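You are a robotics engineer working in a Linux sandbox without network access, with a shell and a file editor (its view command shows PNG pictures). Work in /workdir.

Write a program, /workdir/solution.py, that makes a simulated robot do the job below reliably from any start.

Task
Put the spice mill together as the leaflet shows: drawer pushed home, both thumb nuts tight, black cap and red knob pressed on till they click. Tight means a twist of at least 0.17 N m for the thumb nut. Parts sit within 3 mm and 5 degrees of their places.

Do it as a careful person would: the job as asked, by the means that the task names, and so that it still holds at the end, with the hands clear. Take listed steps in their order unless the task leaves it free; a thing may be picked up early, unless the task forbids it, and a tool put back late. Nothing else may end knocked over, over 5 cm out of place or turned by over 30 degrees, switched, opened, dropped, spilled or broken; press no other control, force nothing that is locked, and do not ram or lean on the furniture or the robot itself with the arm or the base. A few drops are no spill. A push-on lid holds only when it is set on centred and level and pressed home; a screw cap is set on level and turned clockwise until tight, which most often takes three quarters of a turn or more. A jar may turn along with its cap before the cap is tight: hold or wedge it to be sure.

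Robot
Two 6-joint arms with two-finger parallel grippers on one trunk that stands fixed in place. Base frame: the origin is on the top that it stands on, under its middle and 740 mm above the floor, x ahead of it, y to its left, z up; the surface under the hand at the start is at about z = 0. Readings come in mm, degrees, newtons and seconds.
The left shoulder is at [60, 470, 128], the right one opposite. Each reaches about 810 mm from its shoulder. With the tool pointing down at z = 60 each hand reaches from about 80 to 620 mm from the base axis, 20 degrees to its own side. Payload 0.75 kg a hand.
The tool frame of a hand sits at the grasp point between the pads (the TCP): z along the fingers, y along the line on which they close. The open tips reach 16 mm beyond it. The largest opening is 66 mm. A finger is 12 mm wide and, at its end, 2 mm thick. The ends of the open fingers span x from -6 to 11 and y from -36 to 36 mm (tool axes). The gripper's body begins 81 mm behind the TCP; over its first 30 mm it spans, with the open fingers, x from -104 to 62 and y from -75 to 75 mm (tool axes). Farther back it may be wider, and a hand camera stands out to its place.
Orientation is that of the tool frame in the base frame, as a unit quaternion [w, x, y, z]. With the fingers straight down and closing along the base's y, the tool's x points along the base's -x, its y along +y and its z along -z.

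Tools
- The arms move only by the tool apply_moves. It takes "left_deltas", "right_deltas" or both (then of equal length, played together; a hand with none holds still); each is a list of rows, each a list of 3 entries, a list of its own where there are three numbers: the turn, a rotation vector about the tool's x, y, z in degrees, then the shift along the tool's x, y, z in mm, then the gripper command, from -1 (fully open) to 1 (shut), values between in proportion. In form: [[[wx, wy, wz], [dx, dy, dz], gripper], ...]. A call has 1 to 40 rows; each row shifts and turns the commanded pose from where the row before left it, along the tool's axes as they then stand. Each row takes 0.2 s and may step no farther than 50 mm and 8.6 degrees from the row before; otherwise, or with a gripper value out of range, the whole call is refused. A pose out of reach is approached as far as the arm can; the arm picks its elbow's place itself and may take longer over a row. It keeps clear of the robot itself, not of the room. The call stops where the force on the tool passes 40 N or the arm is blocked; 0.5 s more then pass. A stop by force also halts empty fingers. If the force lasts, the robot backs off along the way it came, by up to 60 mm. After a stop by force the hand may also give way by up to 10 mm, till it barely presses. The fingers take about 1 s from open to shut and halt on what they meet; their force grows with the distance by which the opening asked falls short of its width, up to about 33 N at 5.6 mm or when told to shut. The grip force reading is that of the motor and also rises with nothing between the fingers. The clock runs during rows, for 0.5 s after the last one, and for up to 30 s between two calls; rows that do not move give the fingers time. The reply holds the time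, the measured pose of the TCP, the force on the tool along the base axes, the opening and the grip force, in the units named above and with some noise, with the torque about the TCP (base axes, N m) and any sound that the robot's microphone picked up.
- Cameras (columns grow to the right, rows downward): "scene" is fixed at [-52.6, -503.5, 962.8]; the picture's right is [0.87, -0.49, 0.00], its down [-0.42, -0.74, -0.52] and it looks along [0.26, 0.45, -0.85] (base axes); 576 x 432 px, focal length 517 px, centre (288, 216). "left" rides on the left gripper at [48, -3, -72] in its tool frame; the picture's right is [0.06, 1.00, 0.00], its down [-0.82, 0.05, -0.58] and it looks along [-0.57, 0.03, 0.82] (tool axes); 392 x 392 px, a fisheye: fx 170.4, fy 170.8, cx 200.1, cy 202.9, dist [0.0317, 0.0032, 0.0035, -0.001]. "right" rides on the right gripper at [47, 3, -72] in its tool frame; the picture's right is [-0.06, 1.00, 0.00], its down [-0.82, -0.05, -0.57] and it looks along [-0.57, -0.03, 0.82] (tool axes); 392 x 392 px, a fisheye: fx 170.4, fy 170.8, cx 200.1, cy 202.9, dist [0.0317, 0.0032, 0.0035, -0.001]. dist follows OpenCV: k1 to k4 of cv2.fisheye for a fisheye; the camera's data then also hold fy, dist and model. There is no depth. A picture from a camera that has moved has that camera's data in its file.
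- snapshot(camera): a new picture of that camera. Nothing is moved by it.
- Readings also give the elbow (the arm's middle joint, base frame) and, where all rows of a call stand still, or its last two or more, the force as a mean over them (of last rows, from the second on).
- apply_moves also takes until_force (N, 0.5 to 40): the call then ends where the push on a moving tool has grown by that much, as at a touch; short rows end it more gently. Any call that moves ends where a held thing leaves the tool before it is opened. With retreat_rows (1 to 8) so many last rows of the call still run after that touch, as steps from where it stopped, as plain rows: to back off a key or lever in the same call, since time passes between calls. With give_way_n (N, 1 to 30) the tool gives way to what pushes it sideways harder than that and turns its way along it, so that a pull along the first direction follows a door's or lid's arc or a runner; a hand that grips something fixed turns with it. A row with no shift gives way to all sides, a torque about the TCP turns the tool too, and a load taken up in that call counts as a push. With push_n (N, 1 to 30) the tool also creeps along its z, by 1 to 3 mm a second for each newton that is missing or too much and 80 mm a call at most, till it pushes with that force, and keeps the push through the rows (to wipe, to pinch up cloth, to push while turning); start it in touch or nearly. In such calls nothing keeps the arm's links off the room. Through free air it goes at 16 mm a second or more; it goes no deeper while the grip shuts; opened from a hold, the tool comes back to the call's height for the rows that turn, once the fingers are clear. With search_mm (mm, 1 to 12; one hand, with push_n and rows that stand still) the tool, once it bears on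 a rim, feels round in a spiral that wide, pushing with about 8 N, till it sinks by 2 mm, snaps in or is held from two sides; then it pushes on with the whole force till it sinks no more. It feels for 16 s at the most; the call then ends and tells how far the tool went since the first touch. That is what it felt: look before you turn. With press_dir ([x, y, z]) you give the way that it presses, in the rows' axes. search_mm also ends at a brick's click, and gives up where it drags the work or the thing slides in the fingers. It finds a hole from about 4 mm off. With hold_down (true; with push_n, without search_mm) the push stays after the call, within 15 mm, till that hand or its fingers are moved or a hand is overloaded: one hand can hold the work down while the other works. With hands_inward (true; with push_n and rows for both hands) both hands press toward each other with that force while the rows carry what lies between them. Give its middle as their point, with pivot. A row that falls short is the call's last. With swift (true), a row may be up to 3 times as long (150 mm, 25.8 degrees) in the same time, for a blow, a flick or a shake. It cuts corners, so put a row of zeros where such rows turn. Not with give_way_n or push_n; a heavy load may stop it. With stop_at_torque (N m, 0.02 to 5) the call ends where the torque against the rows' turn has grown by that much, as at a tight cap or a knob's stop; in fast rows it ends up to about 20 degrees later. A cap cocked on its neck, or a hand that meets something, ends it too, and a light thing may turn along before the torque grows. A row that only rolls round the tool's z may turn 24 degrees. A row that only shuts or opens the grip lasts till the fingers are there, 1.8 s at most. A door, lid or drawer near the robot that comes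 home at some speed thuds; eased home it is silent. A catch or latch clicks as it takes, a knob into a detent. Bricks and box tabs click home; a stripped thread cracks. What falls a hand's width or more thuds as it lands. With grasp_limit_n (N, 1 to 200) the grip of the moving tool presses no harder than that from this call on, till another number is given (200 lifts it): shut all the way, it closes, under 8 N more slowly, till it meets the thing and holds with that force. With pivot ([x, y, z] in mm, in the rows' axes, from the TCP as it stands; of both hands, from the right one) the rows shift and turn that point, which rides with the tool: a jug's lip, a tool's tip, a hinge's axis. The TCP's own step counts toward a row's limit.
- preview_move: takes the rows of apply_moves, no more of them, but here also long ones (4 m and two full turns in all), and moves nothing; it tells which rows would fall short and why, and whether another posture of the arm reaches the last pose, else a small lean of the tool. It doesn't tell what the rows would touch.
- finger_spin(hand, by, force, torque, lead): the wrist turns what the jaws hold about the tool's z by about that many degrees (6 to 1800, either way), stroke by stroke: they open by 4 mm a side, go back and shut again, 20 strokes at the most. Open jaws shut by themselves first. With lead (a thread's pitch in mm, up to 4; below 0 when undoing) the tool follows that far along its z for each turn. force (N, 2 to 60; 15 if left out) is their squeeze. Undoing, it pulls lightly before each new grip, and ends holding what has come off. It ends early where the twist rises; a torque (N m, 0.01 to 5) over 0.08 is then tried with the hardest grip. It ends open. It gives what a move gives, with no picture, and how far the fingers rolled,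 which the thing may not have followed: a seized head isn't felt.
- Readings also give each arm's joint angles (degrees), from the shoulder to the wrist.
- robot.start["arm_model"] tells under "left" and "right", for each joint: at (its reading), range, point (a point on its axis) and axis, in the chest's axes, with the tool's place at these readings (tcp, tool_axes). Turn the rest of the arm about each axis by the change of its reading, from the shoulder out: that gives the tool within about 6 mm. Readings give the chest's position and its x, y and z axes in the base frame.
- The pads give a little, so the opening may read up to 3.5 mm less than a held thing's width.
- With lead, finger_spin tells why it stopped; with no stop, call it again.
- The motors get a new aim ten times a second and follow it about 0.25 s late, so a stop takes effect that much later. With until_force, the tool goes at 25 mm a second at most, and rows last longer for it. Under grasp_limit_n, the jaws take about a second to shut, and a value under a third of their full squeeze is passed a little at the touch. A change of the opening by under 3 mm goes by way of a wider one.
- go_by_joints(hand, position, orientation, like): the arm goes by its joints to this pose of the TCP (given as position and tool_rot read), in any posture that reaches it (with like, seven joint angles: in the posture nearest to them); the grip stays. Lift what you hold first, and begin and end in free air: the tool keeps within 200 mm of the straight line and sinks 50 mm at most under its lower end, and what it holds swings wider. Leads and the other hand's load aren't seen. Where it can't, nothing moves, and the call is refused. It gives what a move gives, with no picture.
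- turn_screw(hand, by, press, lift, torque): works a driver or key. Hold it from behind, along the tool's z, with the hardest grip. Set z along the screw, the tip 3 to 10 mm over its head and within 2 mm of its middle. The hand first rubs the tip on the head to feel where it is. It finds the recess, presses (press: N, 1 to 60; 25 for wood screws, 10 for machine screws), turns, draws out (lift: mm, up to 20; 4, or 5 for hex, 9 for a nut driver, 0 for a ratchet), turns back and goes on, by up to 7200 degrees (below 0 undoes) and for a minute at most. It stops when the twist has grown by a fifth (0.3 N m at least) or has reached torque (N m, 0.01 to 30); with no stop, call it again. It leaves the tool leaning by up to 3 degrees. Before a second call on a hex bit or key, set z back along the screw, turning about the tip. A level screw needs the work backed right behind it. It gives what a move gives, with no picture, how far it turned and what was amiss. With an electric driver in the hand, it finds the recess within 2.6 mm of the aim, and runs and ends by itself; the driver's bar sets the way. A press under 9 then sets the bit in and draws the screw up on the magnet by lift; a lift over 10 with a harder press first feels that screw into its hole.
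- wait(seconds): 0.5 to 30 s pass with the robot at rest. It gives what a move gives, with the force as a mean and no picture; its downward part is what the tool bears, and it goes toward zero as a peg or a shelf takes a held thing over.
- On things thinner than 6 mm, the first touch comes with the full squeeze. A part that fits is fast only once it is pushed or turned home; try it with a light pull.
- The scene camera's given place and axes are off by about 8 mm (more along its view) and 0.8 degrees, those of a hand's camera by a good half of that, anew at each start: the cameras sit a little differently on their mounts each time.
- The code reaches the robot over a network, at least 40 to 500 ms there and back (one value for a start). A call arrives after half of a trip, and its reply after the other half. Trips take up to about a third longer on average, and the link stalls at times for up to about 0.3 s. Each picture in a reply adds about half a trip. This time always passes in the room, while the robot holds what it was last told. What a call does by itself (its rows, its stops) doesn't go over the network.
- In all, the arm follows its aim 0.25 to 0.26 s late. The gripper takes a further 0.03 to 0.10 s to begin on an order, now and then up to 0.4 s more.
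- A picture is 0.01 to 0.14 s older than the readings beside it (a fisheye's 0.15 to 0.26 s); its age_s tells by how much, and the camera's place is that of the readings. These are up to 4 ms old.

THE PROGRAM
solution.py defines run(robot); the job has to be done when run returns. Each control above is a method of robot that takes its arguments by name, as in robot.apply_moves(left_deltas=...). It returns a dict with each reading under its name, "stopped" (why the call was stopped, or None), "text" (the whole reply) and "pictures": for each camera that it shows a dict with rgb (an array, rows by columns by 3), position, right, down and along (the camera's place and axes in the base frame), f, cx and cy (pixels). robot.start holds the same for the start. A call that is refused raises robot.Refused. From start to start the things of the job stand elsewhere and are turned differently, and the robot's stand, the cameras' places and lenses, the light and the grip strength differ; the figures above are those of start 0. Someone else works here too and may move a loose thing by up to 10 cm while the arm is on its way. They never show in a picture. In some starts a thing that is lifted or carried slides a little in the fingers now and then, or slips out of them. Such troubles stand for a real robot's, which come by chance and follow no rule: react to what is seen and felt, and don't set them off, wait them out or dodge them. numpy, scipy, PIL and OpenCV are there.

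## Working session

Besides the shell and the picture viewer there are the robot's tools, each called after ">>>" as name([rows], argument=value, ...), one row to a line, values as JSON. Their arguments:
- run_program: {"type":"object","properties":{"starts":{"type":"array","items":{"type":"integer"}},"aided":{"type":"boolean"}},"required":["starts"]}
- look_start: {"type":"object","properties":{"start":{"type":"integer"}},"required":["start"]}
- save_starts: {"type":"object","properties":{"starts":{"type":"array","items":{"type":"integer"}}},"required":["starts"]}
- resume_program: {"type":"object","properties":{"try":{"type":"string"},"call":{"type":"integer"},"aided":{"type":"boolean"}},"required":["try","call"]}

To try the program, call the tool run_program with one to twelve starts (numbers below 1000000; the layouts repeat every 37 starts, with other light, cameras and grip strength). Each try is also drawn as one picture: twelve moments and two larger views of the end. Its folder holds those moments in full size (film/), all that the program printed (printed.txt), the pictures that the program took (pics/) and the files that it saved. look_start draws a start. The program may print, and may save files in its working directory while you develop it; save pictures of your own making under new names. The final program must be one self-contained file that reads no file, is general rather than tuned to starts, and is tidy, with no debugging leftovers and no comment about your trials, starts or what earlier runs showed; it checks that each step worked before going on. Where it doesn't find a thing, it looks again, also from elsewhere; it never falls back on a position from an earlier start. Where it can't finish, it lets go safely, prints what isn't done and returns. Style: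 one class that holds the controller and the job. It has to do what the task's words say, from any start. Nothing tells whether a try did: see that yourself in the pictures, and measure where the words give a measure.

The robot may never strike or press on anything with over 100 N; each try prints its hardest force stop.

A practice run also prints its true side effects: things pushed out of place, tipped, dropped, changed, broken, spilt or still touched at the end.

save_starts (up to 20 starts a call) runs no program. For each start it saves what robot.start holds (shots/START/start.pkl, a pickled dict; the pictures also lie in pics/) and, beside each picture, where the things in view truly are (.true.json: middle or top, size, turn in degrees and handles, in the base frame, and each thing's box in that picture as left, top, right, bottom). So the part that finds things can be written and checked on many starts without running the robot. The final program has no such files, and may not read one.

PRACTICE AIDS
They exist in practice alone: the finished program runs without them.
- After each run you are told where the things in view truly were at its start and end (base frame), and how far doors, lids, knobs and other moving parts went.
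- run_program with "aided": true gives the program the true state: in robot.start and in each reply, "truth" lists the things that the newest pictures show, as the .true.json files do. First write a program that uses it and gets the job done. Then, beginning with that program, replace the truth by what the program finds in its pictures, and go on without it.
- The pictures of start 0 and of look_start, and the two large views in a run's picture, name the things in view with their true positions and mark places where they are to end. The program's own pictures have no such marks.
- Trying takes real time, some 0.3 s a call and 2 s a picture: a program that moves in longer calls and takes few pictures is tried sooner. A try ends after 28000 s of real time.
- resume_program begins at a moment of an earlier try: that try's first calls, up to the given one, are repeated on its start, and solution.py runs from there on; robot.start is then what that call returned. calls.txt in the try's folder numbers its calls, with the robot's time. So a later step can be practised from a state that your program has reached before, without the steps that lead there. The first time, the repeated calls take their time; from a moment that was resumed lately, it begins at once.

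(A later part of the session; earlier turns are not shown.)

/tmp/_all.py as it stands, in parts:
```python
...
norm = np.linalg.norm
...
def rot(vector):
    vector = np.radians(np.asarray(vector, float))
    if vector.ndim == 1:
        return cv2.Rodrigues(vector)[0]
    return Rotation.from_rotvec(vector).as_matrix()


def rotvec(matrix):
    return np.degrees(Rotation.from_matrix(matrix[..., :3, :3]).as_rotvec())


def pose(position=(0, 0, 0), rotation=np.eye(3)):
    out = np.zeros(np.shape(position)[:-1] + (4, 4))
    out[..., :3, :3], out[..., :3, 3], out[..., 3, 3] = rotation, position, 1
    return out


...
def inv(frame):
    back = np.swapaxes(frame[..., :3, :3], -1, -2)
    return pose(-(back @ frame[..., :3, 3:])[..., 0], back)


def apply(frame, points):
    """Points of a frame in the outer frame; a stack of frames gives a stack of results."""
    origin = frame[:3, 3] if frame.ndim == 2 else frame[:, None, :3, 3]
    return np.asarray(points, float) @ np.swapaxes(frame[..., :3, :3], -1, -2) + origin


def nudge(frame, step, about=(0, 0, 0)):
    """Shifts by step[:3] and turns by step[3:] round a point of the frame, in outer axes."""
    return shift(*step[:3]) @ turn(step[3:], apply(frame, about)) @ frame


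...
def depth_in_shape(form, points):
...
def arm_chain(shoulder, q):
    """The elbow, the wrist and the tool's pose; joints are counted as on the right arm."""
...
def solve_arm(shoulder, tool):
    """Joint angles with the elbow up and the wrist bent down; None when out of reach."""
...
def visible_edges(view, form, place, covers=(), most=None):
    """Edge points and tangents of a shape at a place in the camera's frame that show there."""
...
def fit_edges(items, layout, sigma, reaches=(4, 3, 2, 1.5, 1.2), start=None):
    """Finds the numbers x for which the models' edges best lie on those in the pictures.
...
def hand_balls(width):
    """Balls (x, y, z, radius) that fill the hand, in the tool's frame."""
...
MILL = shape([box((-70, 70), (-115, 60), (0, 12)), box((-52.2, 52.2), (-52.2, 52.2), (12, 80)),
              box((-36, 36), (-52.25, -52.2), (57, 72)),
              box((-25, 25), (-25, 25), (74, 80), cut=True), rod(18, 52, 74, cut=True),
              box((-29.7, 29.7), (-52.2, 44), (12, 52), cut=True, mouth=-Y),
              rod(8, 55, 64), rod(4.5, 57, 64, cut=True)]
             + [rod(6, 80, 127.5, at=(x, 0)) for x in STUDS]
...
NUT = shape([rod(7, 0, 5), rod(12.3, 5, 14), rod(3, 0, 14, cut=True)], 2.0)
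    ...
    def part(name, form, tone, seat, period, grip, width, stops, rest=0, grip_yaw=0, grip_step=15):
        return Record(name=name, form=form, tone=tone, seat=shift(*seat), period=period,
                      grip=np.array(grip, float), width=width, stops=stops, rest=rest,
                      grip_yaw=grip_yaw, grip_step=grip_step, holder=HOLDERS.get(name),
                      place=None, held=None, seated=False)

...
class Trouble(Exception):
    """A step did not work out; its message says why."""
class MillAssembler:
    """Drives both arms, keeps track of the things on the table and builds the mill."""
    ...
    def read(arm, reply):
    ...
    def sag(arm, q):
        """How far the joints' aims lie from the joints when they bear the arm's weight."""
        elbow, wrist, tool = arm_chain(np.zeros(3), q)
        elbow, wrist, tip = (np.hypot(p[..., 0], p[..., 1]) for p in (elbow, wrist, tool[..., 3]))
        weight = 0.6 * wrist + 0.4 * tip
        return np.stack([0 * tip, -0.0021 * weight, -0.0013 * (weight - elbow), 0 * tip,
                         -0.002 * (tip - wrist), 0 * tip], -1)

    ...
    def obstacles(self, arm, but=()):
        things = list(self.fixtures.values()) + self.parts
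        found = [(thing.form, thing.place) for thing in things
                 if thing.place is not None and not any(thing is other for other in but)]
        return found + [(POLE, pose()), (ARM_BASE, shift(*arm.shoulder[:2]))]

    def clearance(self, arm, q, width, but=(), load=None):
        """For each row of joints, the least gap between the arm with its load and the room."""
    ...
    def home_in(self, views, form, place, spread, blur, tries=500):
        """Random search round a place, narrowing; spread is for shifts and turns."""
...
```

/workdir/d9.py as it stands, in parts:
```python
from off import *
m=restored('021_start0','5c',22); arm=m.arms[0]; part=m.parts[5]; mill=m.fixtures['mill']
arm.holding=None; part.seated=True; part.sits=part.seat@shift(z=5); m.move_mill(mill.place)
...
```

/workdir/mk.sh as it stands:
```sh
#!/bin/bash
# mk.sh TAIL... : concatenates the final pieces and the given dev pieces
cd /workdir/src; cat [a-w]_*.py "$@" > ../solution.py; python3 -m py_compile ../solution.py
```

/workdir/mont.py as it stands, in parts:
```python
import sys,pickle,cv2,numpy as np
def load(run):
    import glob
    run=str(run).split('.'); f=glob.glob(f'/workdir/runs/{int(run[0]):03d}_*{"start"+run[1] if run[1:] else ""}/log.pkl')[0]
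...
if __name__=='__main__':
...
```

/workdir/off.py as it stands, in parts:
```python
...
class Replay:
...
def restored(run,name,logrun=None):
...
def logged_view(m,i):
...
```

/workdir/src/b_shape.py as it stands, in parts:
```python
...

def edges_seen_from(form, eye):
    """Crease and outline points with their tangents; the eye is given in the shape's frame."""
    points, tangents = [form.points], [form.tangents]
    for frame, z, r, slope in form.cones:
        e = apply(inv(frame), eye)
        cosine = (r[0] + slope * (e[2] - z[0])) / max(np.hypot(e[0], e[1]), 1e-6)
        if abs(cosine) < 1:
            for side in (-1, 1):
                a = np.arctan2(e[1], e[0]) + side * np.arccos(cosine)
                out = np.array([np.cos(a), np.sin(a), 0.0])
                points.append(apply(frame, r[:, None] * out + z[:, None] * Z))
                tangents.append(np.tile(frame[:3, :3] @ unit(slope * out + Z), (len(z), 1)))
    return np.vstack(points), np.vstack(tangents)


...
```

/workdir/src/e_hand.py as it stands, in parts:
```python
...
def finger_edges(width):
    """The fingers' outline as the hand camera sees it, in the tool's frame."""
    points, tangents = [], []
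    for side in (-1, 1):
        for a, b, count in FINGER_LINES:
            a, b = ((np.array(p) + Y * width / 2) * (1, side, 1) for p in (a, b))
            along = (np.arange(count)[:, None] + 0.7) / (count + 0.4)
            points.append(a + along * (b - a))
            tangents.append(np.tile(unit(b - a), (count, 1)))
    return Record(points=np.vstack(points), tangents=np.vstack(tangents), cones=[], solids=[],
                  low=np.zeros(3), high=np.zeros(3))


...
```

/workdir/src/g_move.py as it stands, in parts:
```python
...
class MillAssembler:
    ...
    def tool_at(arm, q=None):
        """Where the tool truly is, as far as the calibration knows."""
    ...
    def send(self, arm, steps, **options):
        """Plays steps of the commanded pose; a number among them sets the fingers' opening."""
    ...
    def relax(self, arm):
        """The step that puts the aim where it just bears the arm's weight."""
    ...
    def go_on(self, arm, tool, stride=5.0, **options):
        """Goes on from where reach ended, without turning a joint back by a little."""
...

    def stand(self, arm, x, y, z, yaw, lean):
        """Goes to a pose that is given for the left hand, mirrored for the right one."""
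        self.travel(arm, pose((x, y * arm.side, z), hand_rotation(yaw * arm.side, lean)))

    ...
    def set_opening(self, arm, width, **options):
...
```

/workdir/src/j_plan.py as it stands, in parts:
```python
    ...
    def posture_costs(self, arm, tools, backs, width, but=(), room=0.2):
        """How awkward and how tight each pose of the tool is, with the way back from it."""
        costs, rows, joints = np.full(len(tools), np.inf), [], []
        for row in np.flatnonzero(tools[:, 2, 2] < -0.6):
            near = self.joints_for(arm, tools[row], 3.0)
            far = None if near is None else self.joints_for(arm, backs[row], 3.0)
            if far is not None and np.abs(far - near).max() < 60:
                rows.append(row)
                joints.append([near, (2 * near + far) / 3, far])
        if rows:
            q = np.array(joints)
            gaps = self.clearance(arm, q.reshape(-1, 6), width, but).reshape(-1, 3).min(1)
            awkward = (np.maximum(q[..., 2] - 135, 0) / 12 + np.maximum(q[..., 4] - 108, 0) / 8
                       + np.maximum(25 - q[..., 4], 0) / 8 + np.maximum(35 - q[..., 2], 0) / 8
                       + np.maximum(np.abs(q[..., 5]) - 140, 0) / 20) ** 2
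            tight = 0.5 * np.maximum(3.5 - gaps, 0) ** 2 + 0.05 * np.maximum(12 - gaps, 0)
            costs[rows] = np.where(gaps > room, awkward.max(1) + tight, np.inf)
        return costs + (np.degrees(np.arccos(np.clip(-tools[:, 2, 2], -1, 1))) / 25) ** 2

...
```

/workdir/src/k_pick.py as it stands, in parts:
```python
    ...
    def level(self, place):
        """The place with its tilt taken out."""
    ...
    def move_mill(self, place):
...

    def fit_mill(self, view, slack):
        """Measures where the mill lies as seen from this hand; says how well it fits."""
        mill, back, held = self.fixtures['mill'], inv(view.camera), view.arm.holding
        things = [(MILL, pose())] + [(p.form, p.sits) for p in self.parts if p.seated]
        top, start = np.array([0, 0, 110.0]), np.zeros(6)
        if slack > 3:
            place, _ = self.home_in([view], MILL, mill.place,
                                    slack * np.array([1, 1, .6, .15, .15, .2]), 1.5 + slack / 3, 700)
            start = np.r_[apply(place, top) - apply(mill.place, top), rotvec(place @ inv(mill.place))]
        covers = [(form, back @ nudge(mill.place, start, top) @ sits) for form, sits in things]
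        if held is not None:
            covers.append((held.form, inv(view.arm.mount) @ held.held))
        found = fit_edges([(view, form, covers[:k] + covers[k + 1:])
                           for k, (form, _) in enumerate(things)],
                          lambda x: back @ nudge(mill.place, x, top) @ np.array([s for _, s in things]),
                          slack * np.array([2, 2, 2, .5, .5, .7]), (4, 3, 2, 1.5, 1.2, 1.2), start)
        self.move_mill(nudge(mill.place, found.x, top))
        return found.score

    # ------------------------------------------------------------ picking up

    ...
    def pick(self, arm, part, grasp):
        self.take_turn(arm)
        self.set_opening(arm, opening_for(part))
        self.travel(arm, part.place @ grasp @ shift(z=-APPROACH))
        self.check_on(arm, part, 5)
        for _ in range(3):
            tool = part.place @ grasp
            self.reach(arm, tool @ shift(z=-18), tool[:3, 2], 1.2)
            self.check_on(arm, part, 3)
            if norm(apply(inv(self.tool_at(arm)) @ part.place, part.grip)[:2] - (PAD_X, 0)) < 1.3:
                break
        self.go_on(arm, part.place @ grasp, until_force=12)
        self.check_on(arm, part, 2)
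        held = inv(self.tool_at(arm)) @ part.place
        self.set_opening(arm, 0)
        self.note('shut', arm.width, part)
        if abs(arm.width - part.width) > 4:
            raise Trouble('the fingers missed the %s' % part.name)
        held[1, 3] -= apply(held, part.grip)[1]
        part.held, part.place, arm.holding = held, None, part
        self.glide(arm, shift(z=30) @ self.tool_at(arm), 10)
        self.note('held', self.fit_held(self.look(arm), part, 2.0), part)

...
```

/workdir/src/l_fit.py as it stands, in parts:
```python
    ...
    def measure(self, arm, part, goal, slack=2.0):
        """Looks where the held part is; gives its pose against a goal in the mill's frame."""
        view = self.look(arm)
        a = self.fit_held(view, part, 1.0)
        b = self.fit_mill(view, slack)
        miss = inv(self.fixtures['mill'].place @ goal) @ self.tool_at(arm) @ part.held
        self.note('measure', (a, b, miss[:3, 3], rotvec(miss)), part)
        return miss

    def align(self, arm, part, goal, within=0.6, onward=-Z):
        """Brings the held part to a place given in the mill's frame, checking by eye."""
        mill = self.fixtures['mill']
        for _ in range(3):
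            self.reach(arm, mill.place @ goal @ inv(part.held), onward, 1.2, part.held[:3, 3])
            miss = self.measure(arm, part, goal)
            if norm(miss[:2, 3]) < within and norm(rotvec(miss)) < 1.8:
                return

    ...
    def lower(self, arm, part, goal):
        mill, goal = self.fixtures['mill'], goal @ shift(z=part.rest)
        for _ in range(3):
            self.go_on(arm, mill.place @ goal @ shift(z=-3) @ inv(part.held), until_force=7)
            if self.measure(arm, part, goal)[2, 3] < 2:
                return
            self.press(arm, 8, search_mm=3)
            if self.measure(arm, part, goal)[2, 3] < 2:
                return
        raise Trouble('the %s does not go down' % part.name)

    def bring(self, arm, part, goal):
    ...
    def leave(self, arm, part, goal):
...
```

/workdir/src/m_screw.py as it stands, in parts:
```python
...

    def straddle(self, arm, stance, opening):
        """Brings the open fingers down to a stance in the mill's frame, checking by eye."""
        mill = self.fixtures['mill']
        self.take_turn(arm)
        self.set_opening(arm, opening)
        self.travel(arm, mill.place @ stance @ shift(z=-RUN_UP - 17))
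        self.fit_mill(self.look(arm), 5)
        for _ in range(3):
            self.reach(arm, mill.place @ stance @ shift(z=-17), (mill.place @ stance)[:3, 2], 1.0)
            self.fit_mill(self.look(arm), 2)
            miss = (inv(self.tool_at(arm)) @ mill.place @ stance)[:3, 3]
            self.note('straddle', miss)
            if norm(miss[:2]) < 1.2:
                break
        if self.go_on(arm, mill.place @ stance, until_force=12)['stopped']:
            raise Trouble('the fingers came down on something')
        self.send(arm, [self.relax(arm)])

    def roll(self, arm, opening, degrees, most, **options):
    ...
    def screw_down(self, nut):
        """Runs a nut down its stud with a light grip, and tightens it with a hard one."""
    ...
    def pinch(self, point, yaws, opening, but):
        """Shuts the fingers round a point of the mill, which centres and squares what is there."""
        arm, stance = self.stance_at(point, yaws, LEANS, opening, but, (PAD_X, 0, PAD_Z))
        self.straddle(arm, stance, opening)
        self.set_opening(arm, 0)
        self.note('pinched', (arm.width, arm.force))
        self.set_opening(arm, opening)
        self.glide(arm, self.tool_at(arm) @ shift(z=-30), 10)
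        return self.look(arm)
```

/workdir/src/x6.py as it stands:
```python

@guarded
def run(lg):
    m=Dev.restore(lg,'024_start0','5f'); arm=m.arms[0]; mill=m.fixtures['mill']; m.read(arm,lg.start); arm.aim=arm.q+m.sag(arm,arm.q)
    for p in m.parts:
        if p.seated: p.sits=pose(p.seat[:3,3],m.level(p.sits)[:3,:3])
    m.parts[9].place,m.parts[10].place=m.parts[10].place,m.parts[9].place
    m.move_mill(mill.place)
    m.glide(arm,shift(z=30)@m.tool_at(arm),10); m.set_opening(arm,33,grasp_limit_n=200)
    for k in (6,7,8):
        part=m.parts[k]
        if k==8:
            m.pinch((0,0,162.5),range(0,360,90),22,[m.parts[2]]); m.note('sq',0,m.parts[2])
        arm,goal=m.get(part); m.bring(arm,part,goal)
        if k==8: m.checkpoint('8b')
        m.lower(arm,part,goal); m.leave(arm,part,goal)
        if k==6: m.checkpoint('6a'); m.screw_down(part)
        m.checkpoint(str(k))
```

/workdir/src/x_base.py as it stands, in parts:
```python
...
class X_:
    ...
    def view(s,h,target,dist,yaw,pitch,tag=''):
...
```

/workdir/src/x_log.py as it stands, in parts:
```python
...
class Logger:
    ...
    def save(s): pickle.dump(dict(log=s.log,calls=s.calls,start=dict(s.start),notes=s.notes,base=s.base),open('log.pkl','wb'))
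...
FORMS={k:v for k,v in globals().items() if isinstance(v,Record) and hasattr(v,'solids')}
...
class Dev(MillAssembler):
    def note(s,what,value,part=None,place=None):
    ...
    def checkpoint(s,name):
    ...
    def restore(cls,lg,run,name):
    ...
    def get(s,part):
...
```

View /workdir/v/a.png

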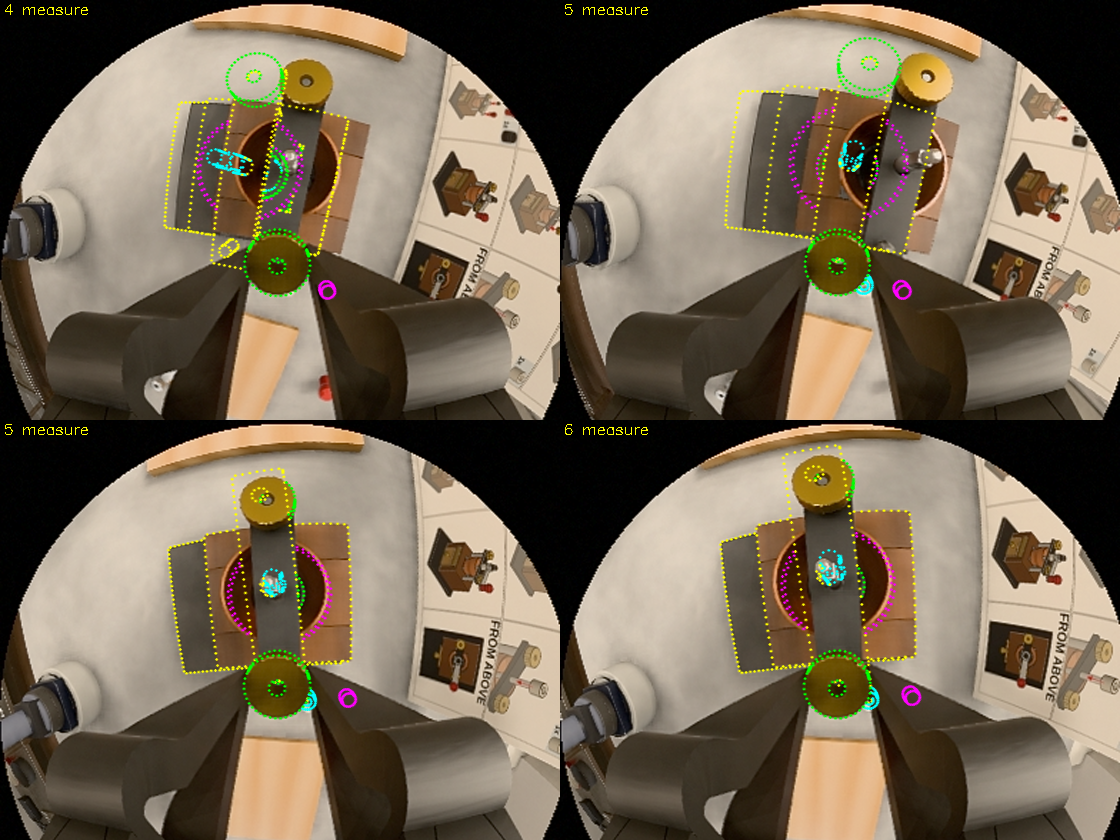

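```bash
cd /workdir && python3 - <<'EOF'
p='src/b_shape.py'; s=open(p).read()
s=s.replace('''def edges_seen_from(form, eye):''','''def wire(points, tangents, middle=(0, 0, 0)):
    """A shape that is nothing but these runs of edge points."""
    return Record(points=np.vstack(points), tangents=np.vstack(tangents), cones=[], solids=[],
                  low=np.zeros(3), high=np.zeros(3), middle=np.array(middle, float))


def edges_seen_from(form, eye):''')
open(p,'w').write(s)
p='src/e_hand.py'; s=open(p).read()
s=s.replace("""    return Record(points=np.vstack(points), tangents=np.vstack(tangents), cones=[], solids=[],
                  low=np.zeros(3), high=np.zeros(3))
""","""    return wire(points, tangents)
""")
open(p,'w').write(s)
p='src/k_pick.py'; s=open(p).read()
i=s.index("    def fit_mill("); j=s.index("    # ------------------------------------------------------------ picking up")
s=s[:i]+'''    def assembly(self, view, place):
        """The edges that a view shows of the mill at a place and of all that is on it."""
        things = [(MILL, pose())] + [(part.form, part.sits) for part in self.parts if part.seated]
        covers = [(form, inv(view.camera) @ place @ sits) for form, sits in things]
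        held, points, tangents = view.arm.holding, [], []
        if held is not None:
            covers.append((held.form, inv(view.arm.mount) @ held.held))
        for k, (form, sits) in enumerate(things):
            found = visible_edges(view, form, covers[k][1], covers[:k] + covers[k + 1:])
            points.append(apply(sits, found[0]))
            tangents.append(found[1] @ sits[:3, :3].T)
        return wire(points, tangents, 100 * Z)

    def fit_mill(self, view, slack):
        """Measures where the mill lies as seen from this hand."""
        place, back = self.fixtures['mill'].place, inv(view.camera)

        def fit(form, guess, spread):
            start = np.r_[apply(guess, form.middle) - apply(place, form.middle),
                          rotvec(guess @ inv(place))]
            found = fit_edges([(view, form, ())], lambda x: [back @ nudge(place, x, form.middle)],
                              spread * np.array([2, 2, 2, .5, .5, .7]), (4, 3, 2, 1.5, 1.2), start)
            return found.score, nudge(place, found.x, form.middle)

        edges = self.assembly(view, place)
        fits = [fit(edges, place, slack)]
        for spread in (3, 5, 8, 8, 12):
            if max(score for score, _ in fits) < 0.24 or spread <= slack:
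                guess, _ = self.home_in([view], edges, place,
                                        spread * np.array([1, 1, .6, .15, .15, .25]), 1 + spread / 3)
                fits.append(fit(edges, guess, spread))
        score, guess = max(fits, key=lambda entry: entry[0])
        if norm(apply(guess, edges.middle) - apply(place, edges.middle)) > 2:
            score, guess = fit(self.assembly(view, guess), guess, max(slack, 5))
        if score < 0.17:
            raise Trouble('the mill is not where it was')
        self.move_mill(guess)
        return score

'''+s[j:]
open(p,'w').write(s)
EOF
cat > fm.py <<'EOF'
from off import *
rng=np.random.default_rng(1); sd=float(sys.argv[1])
for run,ck,idxs in ((25,('024_start0','5f'),[0,5,7,9,11]),(17,('017_start0','5a'),range(0,26,3)),(21,('021_start0','5c'),range(0,30))):
    m=restored(*ck,run)
    for i in idxs:
        if i>=len(m.d['log']) or 'shapes' not in m.d['log'][i] or m.d['log'][i]['tag'] not in('measure','inspect','straddle','left'): continue
        v=logged_view(m,i); l=v.l; sh=l['shapes']; k=[a for a,_ in sh].index('MILL'); M=v.camera@sh[k][1]
        for p in m.parts:
            p.seated=False
            for a,pl in sh[:k]:
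                s_=inv(M)@v.camera@pl
                if FORMS[a] is p.form and norm(s_[:2,3]-p.seat[:2,3])<4 and -6<s_[2,3]-p.seat[2,3]<22: p.seated=True; p.sits=pose(p.seat[:3,3]+Z*5.5*(p.form is NUT and s_[2,3]>139),m.level(s_)[:3,:3])
        v.arm.holding=Record(form=FORMS[sh[-1][0]],held=v.arm.mount@sh[-1][1]) if k<len(sh)-1 else None
        m.move_mill(M); s0=m.fit_mill(v,2); M=m.fixtures['mill'].place; out=[]; t=time.time()
        for _ in range(8):
            m.move_mill(nudge(M,rng.normal(size=6)*sd*np.array([1,1,.7,.2,.2,.3]),(0,0,100)))
            try: s=m.fit_mill(v,5); out.append('%.2f/%.1f'%(s,norm(apply(m.fixtures['mill'].place,(0,0,140))-apply(M,(0,0,140)))))
            except Trouble: out.append('--')
        print(run,i,sum(p.seated for p in m.parts),'%.2f'%s0,*out,'%.2fs'%((time.time()-t)/8))
EOF
python3 fm.py 6
```

```text
25 5 5 0.35 0.35/0.0 0.35/0.0 0.35/0.0 0.35/0.0 0.35/0.0 0.35/0.0 0.35/0.0 0.35/0.0 0.10s
25 7 5 0.36 0.36/0.1 0.36/0.1 0.36/0.1 0.36/0.0 0.36/0.1 0.36/0.1 0.36/0.1 0.36/0.1 0.10s
25 9 6 0.36 0.37/0.0 0.37/0.0 0.37/0.0 0.37/0.0 0.37/0.0 0.37/0.0 0.37/0.0 0.37/0.0 0.11s
25 11 6 0.32 0.32/0.0 0.32/0.0 0.32/0.0 0.32/0.0 0.32/0.0 0.32/0.0 0.32/0.0 0.32/0.0 0.11s
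17 0 0 0.37 0.37/0.0 0.37/0.0 0.36/0.0 0.37/0.0 0.36/0.0 0.36/0.0 0.36/0.0 0.37/0.0 0.06s
17 6 1 0.35 0.34/0.6 0.35/0.0 0.35/0.0 0.35/0.0 0.35/0.1 0.35/0.0 0.35/0.1 0.35/0.1 0.08s
17 9 1 0.37 0.38/0.0 0.38/0.0 0.38/0.0 0.38/0.0 0.38/0.0 0.38/0.0 0.38/0.0 0.38/0.0 0.09s
17 18 2 0.28 0.28/0.1 0.28/0.1 0.28/0.1 0.28/0.1 0.28/0.1 0.28/0.0 0.28/0.1 0.28/0.1 0.09s
21 11 4 0.31 0.31/0.0 0.31/0.0 0.31/0.0 0.31/0.0 0.31/0.1 0.31/0.0 0.30/0.0 0.31/0.0 0.07s
21 12 4 0.31 0.30/0.0 0.31/0.1 0.30/0.1 0.30/0.0 0.30/0.1 0.30/0.0 0.31/0.0 0.30/0.0 0.08s
21 13 4 0.31 0.30/0.2 0.31/0.1 0.31/0.0 0.32/0.0 0.32/0.0 0.31/0.1 0.31/0.0 0.31/0.1 0.08s
21 14 4 0.33 0.33/0.0 0.34/0.1 0.33/0.0 0.33/0.1 0.33/0.1 0.33/0.1 0.33/0.1 0.33/0.0 0.08s
```

```bash
cd /workdir && sed -i 's/a = self.fit_held(view, part, 1.0)/a = self.fit_held(view, part, slack \/ 2)/' src/l_fit.py && ./mk.sh x_log.py x6.py && cat > n.sh <<'EOF'
#!/bin/bash
# n.sh RUN [start] : notes without noise
cat /workdir/runs/$(printf %03d ${1%%.*})_start${2:-*}/notes.txt | grep -v '  reach' | sed -E 's/\| (left|right) joints allow[^/]*//; s/ \/ stopped in row.*//; s/; the commanded pose.*got//; s/; the commanded pose is now the measured one//; s/the force on the tool changed by as much as was asked/FORCE/; s/STOP None//; s/apply_moves //; s/, .press_dir.: \[[^]]*\]//; s/stopped in row ([0-9]+) \((left|right) hand\)/r\1/; s/  +/ /g' | grep -vE "^ call [0-9]+ \{[^}]*\} *$" | cut -c1-${W:-210}
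EOF
```

```text
(no output)
```

>>> resume_program(try="024_start0", call=245, aided=true)

```text
start 0: the program ran to its end; ended at 422 s after 36 calls; force stops 0; side effects: none; picture: runs/027_start0/film.png
truly, at the start (base frame, mm): spice mill body middle [285.0, 80.0, 74.0], turned -90.0 degrees; mill drawer middle [398.0, 452.0, 35.0], turned -89.0 degrees; ring burr middle [203.0, 471.0, 30.0], turned 139.0 degrees; burr spindle middle [365.0, 300.0, 67.0], turned -90.0 degrees; copper hopper middle [393.0, 205.0, 23.0], turned -131.0 degrees; mill bridge middle [305.0, 413.0, 29.0], turned -90.0 degrees; spacer collar middle [334.0, -34.0, 9.0], turned -78.0 degrees; mill crank middle [187.0, -205.0, 21.0], turned 46.0 degrees; thumb nut middle [148.0, 27.0, 7.0], turned -177.0 degrees; thumb nut middle [210.0, -335.0, 7.0], turned -109.0 degrees; spindle cap middle [381.0, -36.0, 8.0], turned -38.0 degrees; crank knob middle [415.0, -173.0, 18.0], turned -148.0 degrees; spice mill leaflet middle [557.0, 169.0, 133.0], turned -91.0 degrees; mill works board middle [290.0, 370.0, 12.0], turned -90.0 degrees; mill crank board middle [266.0, -180.0, 5.0], turned -98.0 degrees
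truly, at the end (base frame, mm): spice mill body middle [285.0, 80.0, 74.0], turned -90.0 degrees; mill drawer middle [397.0, 452.0, 35.0], turned -89.0 degrees; ring burr middle [312.0, 80.0, 80.0], turned 90.0 degrees; burr spindle middle [312.0, 80.0, 117.0], turned -95.0 degrees; copper hopper middle [311.0, 80.0, 104.0], turned -34.0 degrees; mill bridge middle [313.0, 79.0, 132.0], turned -90.0 degrees; spacer collar middle [334.0, -34.0, 9.0], turned -78.0 degrees; mill crank middle [187.0, -205.0, 21.0], turned 46.0 degrees; thumb nut middle [312.0, 122.0, 142.0], turned -178.0 degrees; thumb nut middle [312.0, 38.0, 148.0], turned 126.0 degrees; spindle cap middle [381.0, -36.0, 8.0], turned -38.0 degrees; crank knob middle [415.0, -173.0, 18.0], turned -148.0 degrees; mill crank board middle [266.0, -180.0, 5.0], turned -98.0 degrees; spice mill leaflet middle [557.0, 169.0, 133.0], turned -91.0 degrees; mill works board middle [290.0, 370.0, 12.0], turned -90.0 degrees; shipping label middle [195.0, 670.0, 75.0], turned -90.0 degrees
```

```bash
cd /workdir; ./n.sh 27 | sed 's/true\[-42. -0.5 142. \] y-88 t0//' | tail -75
```

```text
247 p-1 373s plan 1.61 right -10.00
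251 p0 379s thumb nut check 0.49 @[ 210.4 -338. 8.4] t0.8 err[ 0. -3. 1.] T0
254 p1 383s thumb nut check 0.43 @[ 210.8 -337.6 9.5] t1.9 err[ 1. -3. 3.] T0
256 p2 385s thumb nut check 0.40 @[ 211.2 -337.6 8.8] t2.8 err[ 1. -3. 2.] T0
257 p2 387s thumb nut shut 22.50 @[ 211.2 -337.6 8.8] t2.8 err[ 1. -3. 2.] T0
259 p3 388s thumb nut held 0.44 held[ 2.5 -0.2 8.9] ax[ 9.5 -0.2] 
261 p4 393s thumb nut measure 0.45 0.36 [-0.12 -2.08 27.73] [-0.9 -1.54 -0.18] held[ 2.5 -0.1 10.1] ax[ 8. -0.1]  true[ 40. 1.5 169. ] y-144 t3
265 p5 399s thumb nut measure 0.46 0.37 [-0.22 0.22 -0.37] [-0.16 0.19 -0.25] held[ 2.6 -0.1 10.1] ax[ 7.7 -0. ]  true[ 42. 0.5 157. ] y-144 t0
267 p6 400s thumb nut measure 0.47 0.36 [0.24 0.56 1.46] [0.2 0.31 0.01] held[ 2.5 -0. 10. ] ax[8.2 0.1]  true[ 42. -0.5 148. ] y-144 t0
270 p7 403s thumb nut inspect 0.40 [ 0.75 -0.51 6.6 0.33 -0.53 0.01]  true[ 42. -0.5 148. ] y-144 t0
CHECKPOINT 6a 270
270 p7 403s stance 2.84 right [-0.13 0.05 -0.99] [ 0.93 -0.34 -0.14]
277 p9 416s straddle [ 1.07 1.28 20. ]
280 p10 420s straddle [-0.32 0.07 17.17]
 call 281 {'until_force': 12} STOP r5: FORCE
Traceback (most recent call last):
 File "solution.py", line 1729, in run
 try: f(lg)
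 ~^^^^
 File "solution.py", line 1750, in run
 if k==6: m.checkpoint('6a'); m.screw_down(part)
 ~~~~~~~~~~~~^^^^^^
 File "solution.py", line 1608, in screw_down
 self.straddle(arm, stance, NUT_GAP)
 ~~~~~~~~~~~~~^^^^^^^^^^^^^^^^^^^^^^
 File "solution.py", line 1594, in straddle
 raise Trouble('the fingers came down on something')
<run_path>.Trouble: the fingers came down on something
```

```bash
cd /workdir && cat > cl.py <<'EOF'
"""cl.py RUN first last : readings of calls"""
from mont import *
d=load(sys.argv[1]); a,b=int(sys.argv[2]),int(sys.argv[3])
for i,(n,kw,r,t,tag) in enumerate(d['calls'],1+d['base']):
    if a<=i<=b and 't' in r:
        s='left' if 'left_deltas' in kw else 'right'
        print(i,r['t'],s[0],len(kw.get(s+'_deltas',[])),np.delete(r[s+'_joint angles'],2).tolist(),r[s+'_position'],r[s+'_width'],r[s+'_wrist_force'],r[s+'_wrist_torque'],(r['stopped'] or '')[:50])
EOF
python3 cl.py 27 276 282; python3 sh.py 27 "[9,10]" 500 2
```

```text
276 416.1 r 6 [63.6, 41.8, 36.3, 0.8, 93.2, -8.9] [310.7, 40.0, 176.5] 32.0 [8.9, 18.3, 4.5] [-0.22, 0.04, -0.01] 
278 418.1 r 6 [63.9, 41.3, 38.3, 0.4, 92.0, -8.7] [307.9, 40.2, 170.9] 32.0 [9.8, 20.0, 4.1] [-0.2, -0.01, -0.02] 
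279 419.9 r 6 [63.6, 41.2, 38.0, 0.9, 92.1, -8.8] [309.3, 39.6, 173.3] 32.0 [9.5, 18.7, 5.2] [-0.23, -0.01, -0.04] 
281 421.9 r 5 [63.8, 41.1, 39.7, 0.4, 90.3, -8.9] [310.2, 41.5, 165.5] 32.0 [-5.0, -10.6, -4.8] [0.2, -0.01, 0.03] stopped in row 5 (right hand): the force on the to
```

View /workdir/v/a.png

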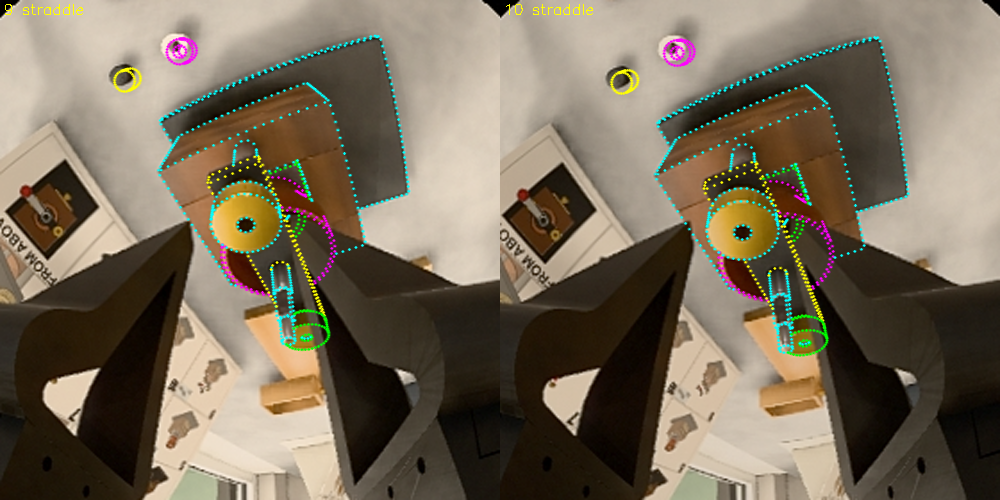

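```bash
cd /workdir && python3 - <<'EOF'
p='src/g_move.py'; s=open(p).read()
s=s.replace('''    def stand(self, arm, x, y, z, yaw, lean):''','''    def close_in(self, arm, tool):
        """Brings the open fingers the last bit of their way, and lets the arm rest there."""
        self.go_on(arm, tool)
        short = (inv(self.tool_at(arm)) @ tool)[:3, 3]
        self.note('close_in', short)
        if short[2] > 4:
            raise Trouble('the fingers came down on something')
        self.send(arm, [self.relax(arm)])

    def stand(self, arm, x, y, z, yaw, lean):''')
open(p,'w').write(s)
p='src/m_screw.py'; s=open(p).read()
s=s.replace("""        if self.go_on(arm, mill.place @ stance, until_force=12)['stopped']:
            raise Trouble('the fingers came down on something')
        self.send(arm, [self.relax(arm)])
""","""        self.close_in(arm, mill.place @ stance)
""")
open(p,'w').write(s)
p='src/k_pick.py'; s=open(p).read()
s=s.replace("self.go_on(arm, part.place @ grasp, until_force=12)","self.close_in(arm, part.place @ grasp)")
s=s.replace("        self.set_opening(arm, 0)\n","        self.set_opening(arm, 0, grasp_limit_n=200)\n")
open(p,'w').write(s)
p='src/l_fit.py'; s=open(p).read()
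s=s.replace("""@ inv(part.held), until_force=7)""","""@ inv(part.held),
                       until_force=min(7 + 1.5 * norm(arm.force), 38))""")
open(p,'w').write(s)
p='src/j_plan.py'; s=open(p).read()
s=s.replace("np.maximum(35 - q[..., 2], 0) / 8","np.maximum(48 - q[..., 2], 0) / 10")
open(p,'w').write(s)
p='src/x6.py'; s=open(p).read()
s='''

@guarded
def run(lg):
    m=Dev.restore(lg,'027_start0','6a'); mill=m.fixtures['mill']
    m.screw_down(m.parts[6]); m.checkpoint('6')
    for k in (7,8):
        part=m.parts[k]
        if k==8:
            m.pinch((0,0,162.5),range(0,360,90),22,[m.parts[2]]); m.note('sq',0,m.parts[2])
        arm,goal=m.get(part); m.bring(arm,part,goal)
        if k==8: m.checkpoint('8b')
        m.lower(arm,part,goal); m.leave(arm,part,goal)
        m.checkpoint(str(k))
'''
open(p,'w').write(s)
EOF
./mk.sh x_log.py x6.py
```

```text
(no output)
```

>>> resume_program(try="027_start0", call=270, aided=true)

```text
start 0: the program ran to its end; ended at 545 s after 63 calls; force stops 0; side effects: none; picture: runs/028_start0/film.png
truly, at the start (base frame, mm): spice mill body middle [285.0, 80.0, 74.0], turned -90.0 degrees; mill drawer middle [398.0, 452.0, 35.0], turned -89.0 degrees; ring burr middle [203.0, 471.0, 30.0], turned 139.0 degrees; burr spindle middle [365.0, 300.0, 67.0], turned -90.0 degrees; copper hopper middle [393.0, 205.0, 23.0], turned -131.0 degrees; mill bridge middle [305.0, 413.0, 29.0], turned -90.0 degrees; spacer collar middle [334.0, -34.0, 9.0], turned -78.0 degrees; mill crank middle [187.0, -205.0, 21.0], turned 46.0 degrees; thumb nut middle [148.0, 27.0, 7.0], turned -177.0 degrees; thumb nut middle [210.0, -335.0, 7.0], turned -109.0 degrees; spindle cap middle [381.0, -36.0,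 8.0], turned -38.0 degrees; crank knob middle [415.0, -173.0, 18.0], turned -148.0 degrees; spice mill leaflet middle [557.0, 169.0, 133.0], turned -91.0 degrees; mill works board middle [290.0, 370.0, 12.0], turned -90.0 degrees; mill crank board middle [266.0, -180.0, 5.0], turned -98.0 degrees
truly, at the end (base frame, mm): spice mill body middle [285.0, 80.0, 74.0], turned -90.0 degrees; mill drawer middle [397.0, 452.0, 35.0], turned -89.0 degrees; ring burr middle [312.0, 80.0, 80.0], turned 90.0 degrees; copper hopper middle [311.0, 80.0, 104.0], turned -34.0 degrees; mill bridge middle [313.0, 79.0, 132.0], turned -90.0 degrees; spacer collar middle [334.0, -34.0, 9.0], turned -78.0 degrees; mill crank middle [187.0, -205.0, 21.0], turned 46.0 degrees; thumb nut middle [312.0, 38.0, 142.0], turned 104.0 degrees; spindle cap middle [381.0, -36.0, 8.0], turned -38.0 degrees; crank knob middle [415.0, -173.0, 18.0], turned -148.0 degrees; mill crank board middle [266.0, -180.0, 5.0], turned -98.0 degrees; spice mill leaflet middle [557.0, 169.0, 133.0], turned -91.0 degrees; mill works board middle [290.0, 370.0, 12.0], turned -90.0 degrees
```

```bash
cd /workdir; ./n.sh 28 | sed 's/true\[-42. -0.5 142. \] y-88 t0//' | tail -85
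```

```text
270 p-1 403s stance 2.86 left [ 0. 0. -1.] [-1. -0. 0.]
278 p1 418s straddle [ 0.1 0.23 17.4 ]
279 p1 420s close_in [0.89 0.21 1.94]
282 p1 425s stroke 119.60 22.80 [-0.49 -1.54 -0.04] [-0.08 -0.11 0.03]
284 p1 430s stroke 119.97 24.40 [ 0.46 -0.47 -0.47] [-0.08 -0.11 0.03]
286 p1 436s stroke 120.01 22.50 [ 0.7 0.04 -0.01] [0.19 0.11 0.02]
288 p1 441s stroke 119.90 23.90 [-0.01 -0.77 -0.29] [-0.13 -0.11 0.03]
290 p1 447s stroke 120.49 22.50 [ 0.83 0.24 -1.5 ] [0.29 0.11 0.02]
292 p1 452s stroke 119.88 24.10 [ 0.24 -0.58 -1.32] [0.06 0.06 0.01]
294 p1 457s stroke 119.74 22.60 [ 0.22 -0.86 -2.42] [0.16 0.16 0. ]
296 p1 463s stroke 119.99 24.10 [ 0.37 -0.7 -2.17] [0.22 0.16 0.02]
298 p1 468s stroke 120.20 22.80 [ 0.69 0.12 -2.53] [0.28 0.13 0.01]
300 p1 474s stroke 119.81 24.30 [ 0.49 -0.27 -2.26] [0.19 0.21 0.03]
302 p1 479s stroke 120.18 24.20 [ 0.02 -1.05 -1.75] [0.15 0.05 0.05]
304 p1 484s stroke 119.85 22.80 [ 0.71 0.02 -2.35] [0.28 0.16 0.01]
306 p1 489s stroke 119.83 24.30 [ 0.61 -0.13 -2.45] [0.22 0.19 0.03]
308 p1 494s stroke 120.20 22.60 [ 0.42 -0.38 -2.46] [0.25 0.16 0.03]
310 p1 501s stroke 120.08 24.10 [-0.04 -1.22 -2.81] [-0.13 0.09 0.04]
312 p1 506s stroke 119.73 22.80 [ 0.05 -1.12 -2.45] [-0.12 0.06 0.03]
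314 p1 511s stroke 120.06 24.10 [-0.1 -0.98 -2.72] [-0.02 0.07 0.03]
316 p1 517s stroke 120.30 22.90 [ 0.52 -0.34 -2.77] [0.21 0.26 0.01]
318 p1 522s stroke 119.25 24.60 [-0.08 -1.2 -1.9 ] [-0.06 0.01 0.09]
 call 320 {'stop_at_torque': 0.12, 'grasp_limit_n': 12} STOP r4: the torque grew by the amount asked
320 p1 526s stroke 25.88 22.90 [ 1.65 -1.72 -2.77] [-0.1 -0.11 -0.04]
323 p2 529s thumb nut inspect 0.51 [ 0.13 -0.2 -0.74 0.58 -1.36 0.01]  true[ 42. -0.5 142. ] y-164 t0
 call 324 {'stop_at_torque': 0.28, 'grasp_limit_n': 200} STOP r9: the torque grew by the amount asked
324 p2 533s tight -0.04 22.10 71.32
CHECKPOINT 6 326
326 p2 536s plan 2.89 left -0.00
329 p3 539s spacer check 0.40 @[336.6 -36.3 9.7] t0.8 err[ 3. -2. 1.] T0
332 p4 543s spacer check 0.43 @[335.8 -35.2 9.8] t0.7 err[ 2. -1. 1.] T0
333 p4 545s close_in [2.6 1.52 6.36]
the fingers came down on something
^^^^^^^^^^^^
 File "solution.py", line 1248, in peer
 self.take_turn(arm)
 ~~~~~~~~~~~~~~^^^^^
 File "solution.py", line 901, in take_turn
 self.park(self.arms[arm is self.arms[0]])
 ~~~~~~~~~^^^^^^^^^^^^^^^^^^^^^^^^^^^^^^^^
 File "solution.py", line 897, in park
 self.stand(arm, *PARK)
 ~~~~~~~~~~^^^^^^^^^^^^
 File "solution.py", line 892, in stand
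 self.travel(arm, pose((x, y * arm.side, z), hand_rotation(yaw * arm.side, lean)))
 ~~~~~~~~~~~^^^^^^^^^^^^^^^^^^^^^^^^^^^^^^^^^^^^^^^^^^^^^^^^^^^^^^^^^^^^^^^^^^^^^^
 File "solution.py", line 836, in travel
 raise Trouble('no clear way for the %s hand' % arm.name)
<run_path>.Trouble: no clear way for the left hand
```

```bash
cd /workdir && python3 cl.py 28 327 336; grep -A3 "^33[0-3]" runs/028_start0/notes.txt | grep reach; python3 - <<'EOF'
from off import *
m=restored('028_start0','6'); arm=m.arms[0]
for i,(n,kw,r,t,tag) in enumerate(m.d['calls'],1+m.d['base']):
    if i in(331,333):
        m.read(arm,r); print(m.tool_at(arm)[:3], m.clearance(arm,arm.q[None],arm.width))
        b=hand_balls(arm.width); c=apply(m.tool_at(arm),b[:,:3])
        for f,p in m.obstacles(arm):
            g=-depth_in_shape(f,apply(inv(p),c))-b[:,3]
            if g.min()<8: print([k for k,v in FORMS.items() if v is f],g.min(),b[g.argmin()])
EOF
python3 sh.py 28 "[3,4]" 500 2 "(0,0,392,392)"
```

```text
327 536.7 l 1 [58.4, 30.6, 51.0, 0.7, 100.5, -39.6] [316.4, 48.5, 199.8] 32.3 [-6.2, 9.7, -4.6] [-0.1, -0.16, -0.01] 
328 539.2 l 9 [60.8, 54.2, 32.3, -0.2, 95.4, -43.7] [338.7, -28.5, 73.5] 32.3 [-0.9, 1.6, 0.1] [0.18, 0.1, 0.01] 
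330 541.3 l 7 [61.0, 55.6, 36.9, 0.4, 90.4, -44.3] [335.4, -30.3, 36.0] 32.3 [10.8, -18.1, -0.2] [0.23, 0.04, 0.01] 
331 543.1 l 6 [60.8, 54.3, 38.7, 0.2, 89.0, -44.6] [337.9, -29.0, 39.3] 32.3 [10.9, -19.5, 0.0] [0.21, 0.04, 0.01] 
333 545.3 l 7 [60.9, 54.3, 40.6, 1.0, 86.9, -45.3] [334.9, -30.1, 29.3] 32.3 [1.5, -1.2, 2.9] [0.21, 0.02, 0.0] 
330 p3 541s     reach [-2.36 -0.64 -5.15]
331 p3 543s     reach [ 0.27  0.42 -1.54]
[[  0.31   0.95   0.   335.72]
 [  0.95  -0.31  -0.01 -38.82]
 [ -0.01   0.01  -1.    38.48]] [4.63]
['BRIDGE'] 6.188779786587325 [ 20.   -62.   -92.    18.68]
['SPACER'] 4.629115418861943 [  7.41 -17.69  14.5    1.39]
[[  0.32   0.95  -0.01 332.58]
 [  0.95  -0.32  -0.02 -40.24]
 [ -0.02   0.    -1.    28.55]] [6.21]
['BRIDGE'] 6.21347762424903 [ 20.   -62.   -92.    18.68]
['SPACER'] 6.641833486314454 [  7.41 -17.69  14.5    1.39]
```

View /workdir/v/a.png

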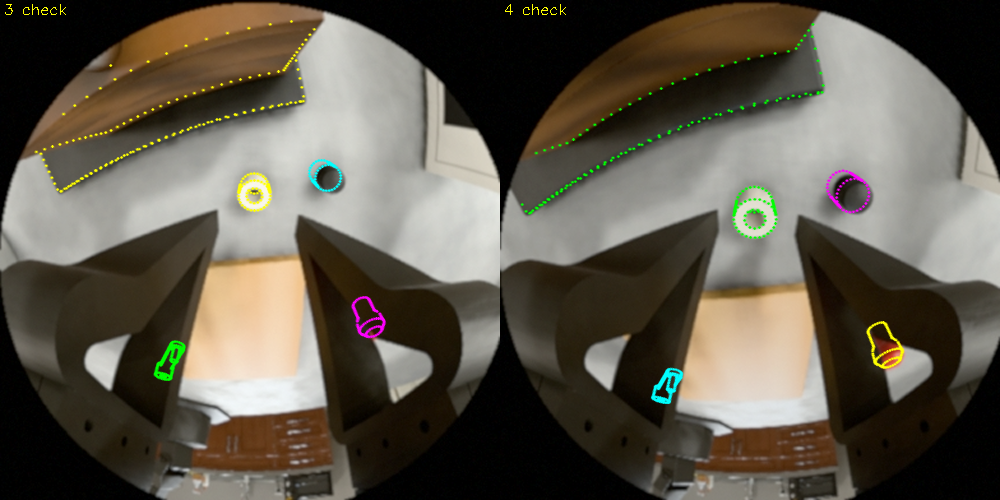

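```bash
cd /workdir && cat > fr2.py <<'EOF'
from off import *
rows=[]
for f in sorted(glob.glob('runs/020*/log.pkl')+glob.glob('runs/009*/log.pkl')+glob.glob('runs/01[67]*/log.pkl')):
    d=pickle.load(open(f,'rb'))
    if d.get('base'): continue
    m=MillAssembler(Replay(d)); cmd={a.name:arm_chain(a.shoulder,a.q+m.sag(a,a.q))[2] for a in m.arms}; st=int(f.split('start')[1].split('/')[0])
    for n,kw,r,t,tag in d['calls']:
        for a in m.arms:
            D=kw.get(a.name+'_deltas')
            if not D: continue
            q0=a.q.copy(); m.read(a,r); path=[solve_arm(a.shoulder,cmd[a.name])]
            for w,p,g in D: cmd[a.name]=cmd[a.name]@pose(p,rot(w)); path.append(solve_arm(a.shoulder,cmd[a.name]))
            if r['stopped'] or 'push_n' in kw: cmd[a.name]=arm_chain(a.shoulder,a.q)[2]; continue
            path=np.array(path)
            sg=np.zeros(6)
            for j in range(6):
                x=path[:,j]; k=len(x)-1; s=0
                while k>0 and abs(x[k]-x[k-1])<1e-3: k-=1
                if k==0: continue
                s=np.sign(x[k]-x[k-1]); e=k
                while k>0 and s*(x[k]-x[k-1])>-1e-3: k-=1
                if abs(x[e]-x[k])>4: sg[j]=s
            el,wr,tl=arm_chain(np.zeros(3),a.q); rr=[np.hypot(*p[:2]) for p in(el,wr,tl[:3,3])]
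            rows.append([st,a.side,*sg,*(path[-1]-a.q),*rr,int(f[5:8])])
R=np.array(rows); np.save('/tmp/fr.npy',R); el,wr,tp=R[:,14:17].T; w=.6*wr+.4*tp
for j,load in ((0,w),(1,w),(2,w-el),(3,w),(4,tp-wr),(5,w)):
    k=R[:,2+j]!=0; s=R[k,2+j]; y=R[k,8+j]; L=load[k]
    key=R[k,0]*2+R[k,1]+1000*R[k,17]; U=np.unique(key); A=np.c_[L,s,s*np.abs(L),(key[:,None]==U)*1.]
    c=np.linalg.lstsq(A,y,rcond=None)[0]; res=y-A@c
    print('J',j+1,k.sum(),'sag/mm %.4f f0 %.2f f/mm %.4f'%tuple(c[:3]),'const %.2f+-%.2f'%(c[3:].mean(),c[3:].std()),'res %.2f'%res.std(),'load',np.percentile(L,[5,50,95]))
    print('    per start extra friction',np.array([np.mean((res*s)[key==u]) for u in U if (key==u).sum()>7]).round(2)[:24])
EOF
python3 fr2.py
```

```text
J 1 455 sag/mm 0.0000 f0 0.61 f/mm -0.0013 const 0.01+-0.12 res 0.25 load [227.39 330.61 482.29]
    per start extra friction [ 0.05 -0.09  0.    0.01 -0.05  0.14 -0.08 -0.04 -0.01  0.06  0.02 -0.04 -0.03 -0.01 -0.03  0.02  0.08 -0.12 -0.01  0.05  0.01  0.04  0.04  0.03]
J 2 541 sag/mm -0.0030 f0 0.10 f/mm 0.0014 const 0.21+-0.07 res 0.22 load [228.05 358.96 481.9 ]
    per start extra friction [ 0.12 -0.17 -0.03  0.02  0.09  0.02 -0.07  0.01  0.03 -0.04  0.05  0.06  0.07  0.05  0.15 -0.01  0.08  0.05  0.19 -0.01  0.03  0.02 -0.16 -0.04]
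J 3 525 sag/mm -0.0008 f0 0.14 f/mm 0.0010 const -0.17+-0.10 res 0.29 load [159.43 287.56 335.92]
    per start extra friction [ 0.16 -0.08  0.05  0.14  0.05 -0.06 -0.08  0.15  0.04 -0.03  0.01  0.02  0.08  0.05  0.18  0.01  0.08  0.05  0.3   0.14  0.2  -0.05 -0.11 -0.02]
J 4 179 sag/mm -0.0000 f0 0.22 f/mm 0.0000 const -0.01+-0.09 res 0.15 load [226.29 328.91 483.48]
    per start extra friction [ 0.07  0.05 -0.09 -0.03 -0.01  0.06  0.    0.07  0.01]
J 5 366 sag/mm -0.0018 f0 0.26 f/mm -0.0008 const -0.01+-0.10 res 0.24 load [-42.83   1.87  99.56]
    per start extra friction [-0.05  0.01  0.2  -0.04 -0.02  0.03  0.07 -0.1  -0.03 -0.08 -0.03 -0.01  0.06 -0.09 -0.07 -0.05 -0.12 -0.04]
J 6 491 sag/mm -0.0000 f0 0.22 f/mm 0.0000 const 0.02+-0.14 res 0.29 load [227.6  333.53 482.3 ]
    per start extra friction [-0.04  0.03  0.11  0.06  0.01  0.11 -0.17 -0.04  0.07  0.12  0.07 -0.11 -0.16 -0.    0.09  0.06  0.05  0.12 -0.13 -0.04 -0.05 -0.09  0.03  0.1 ]
```

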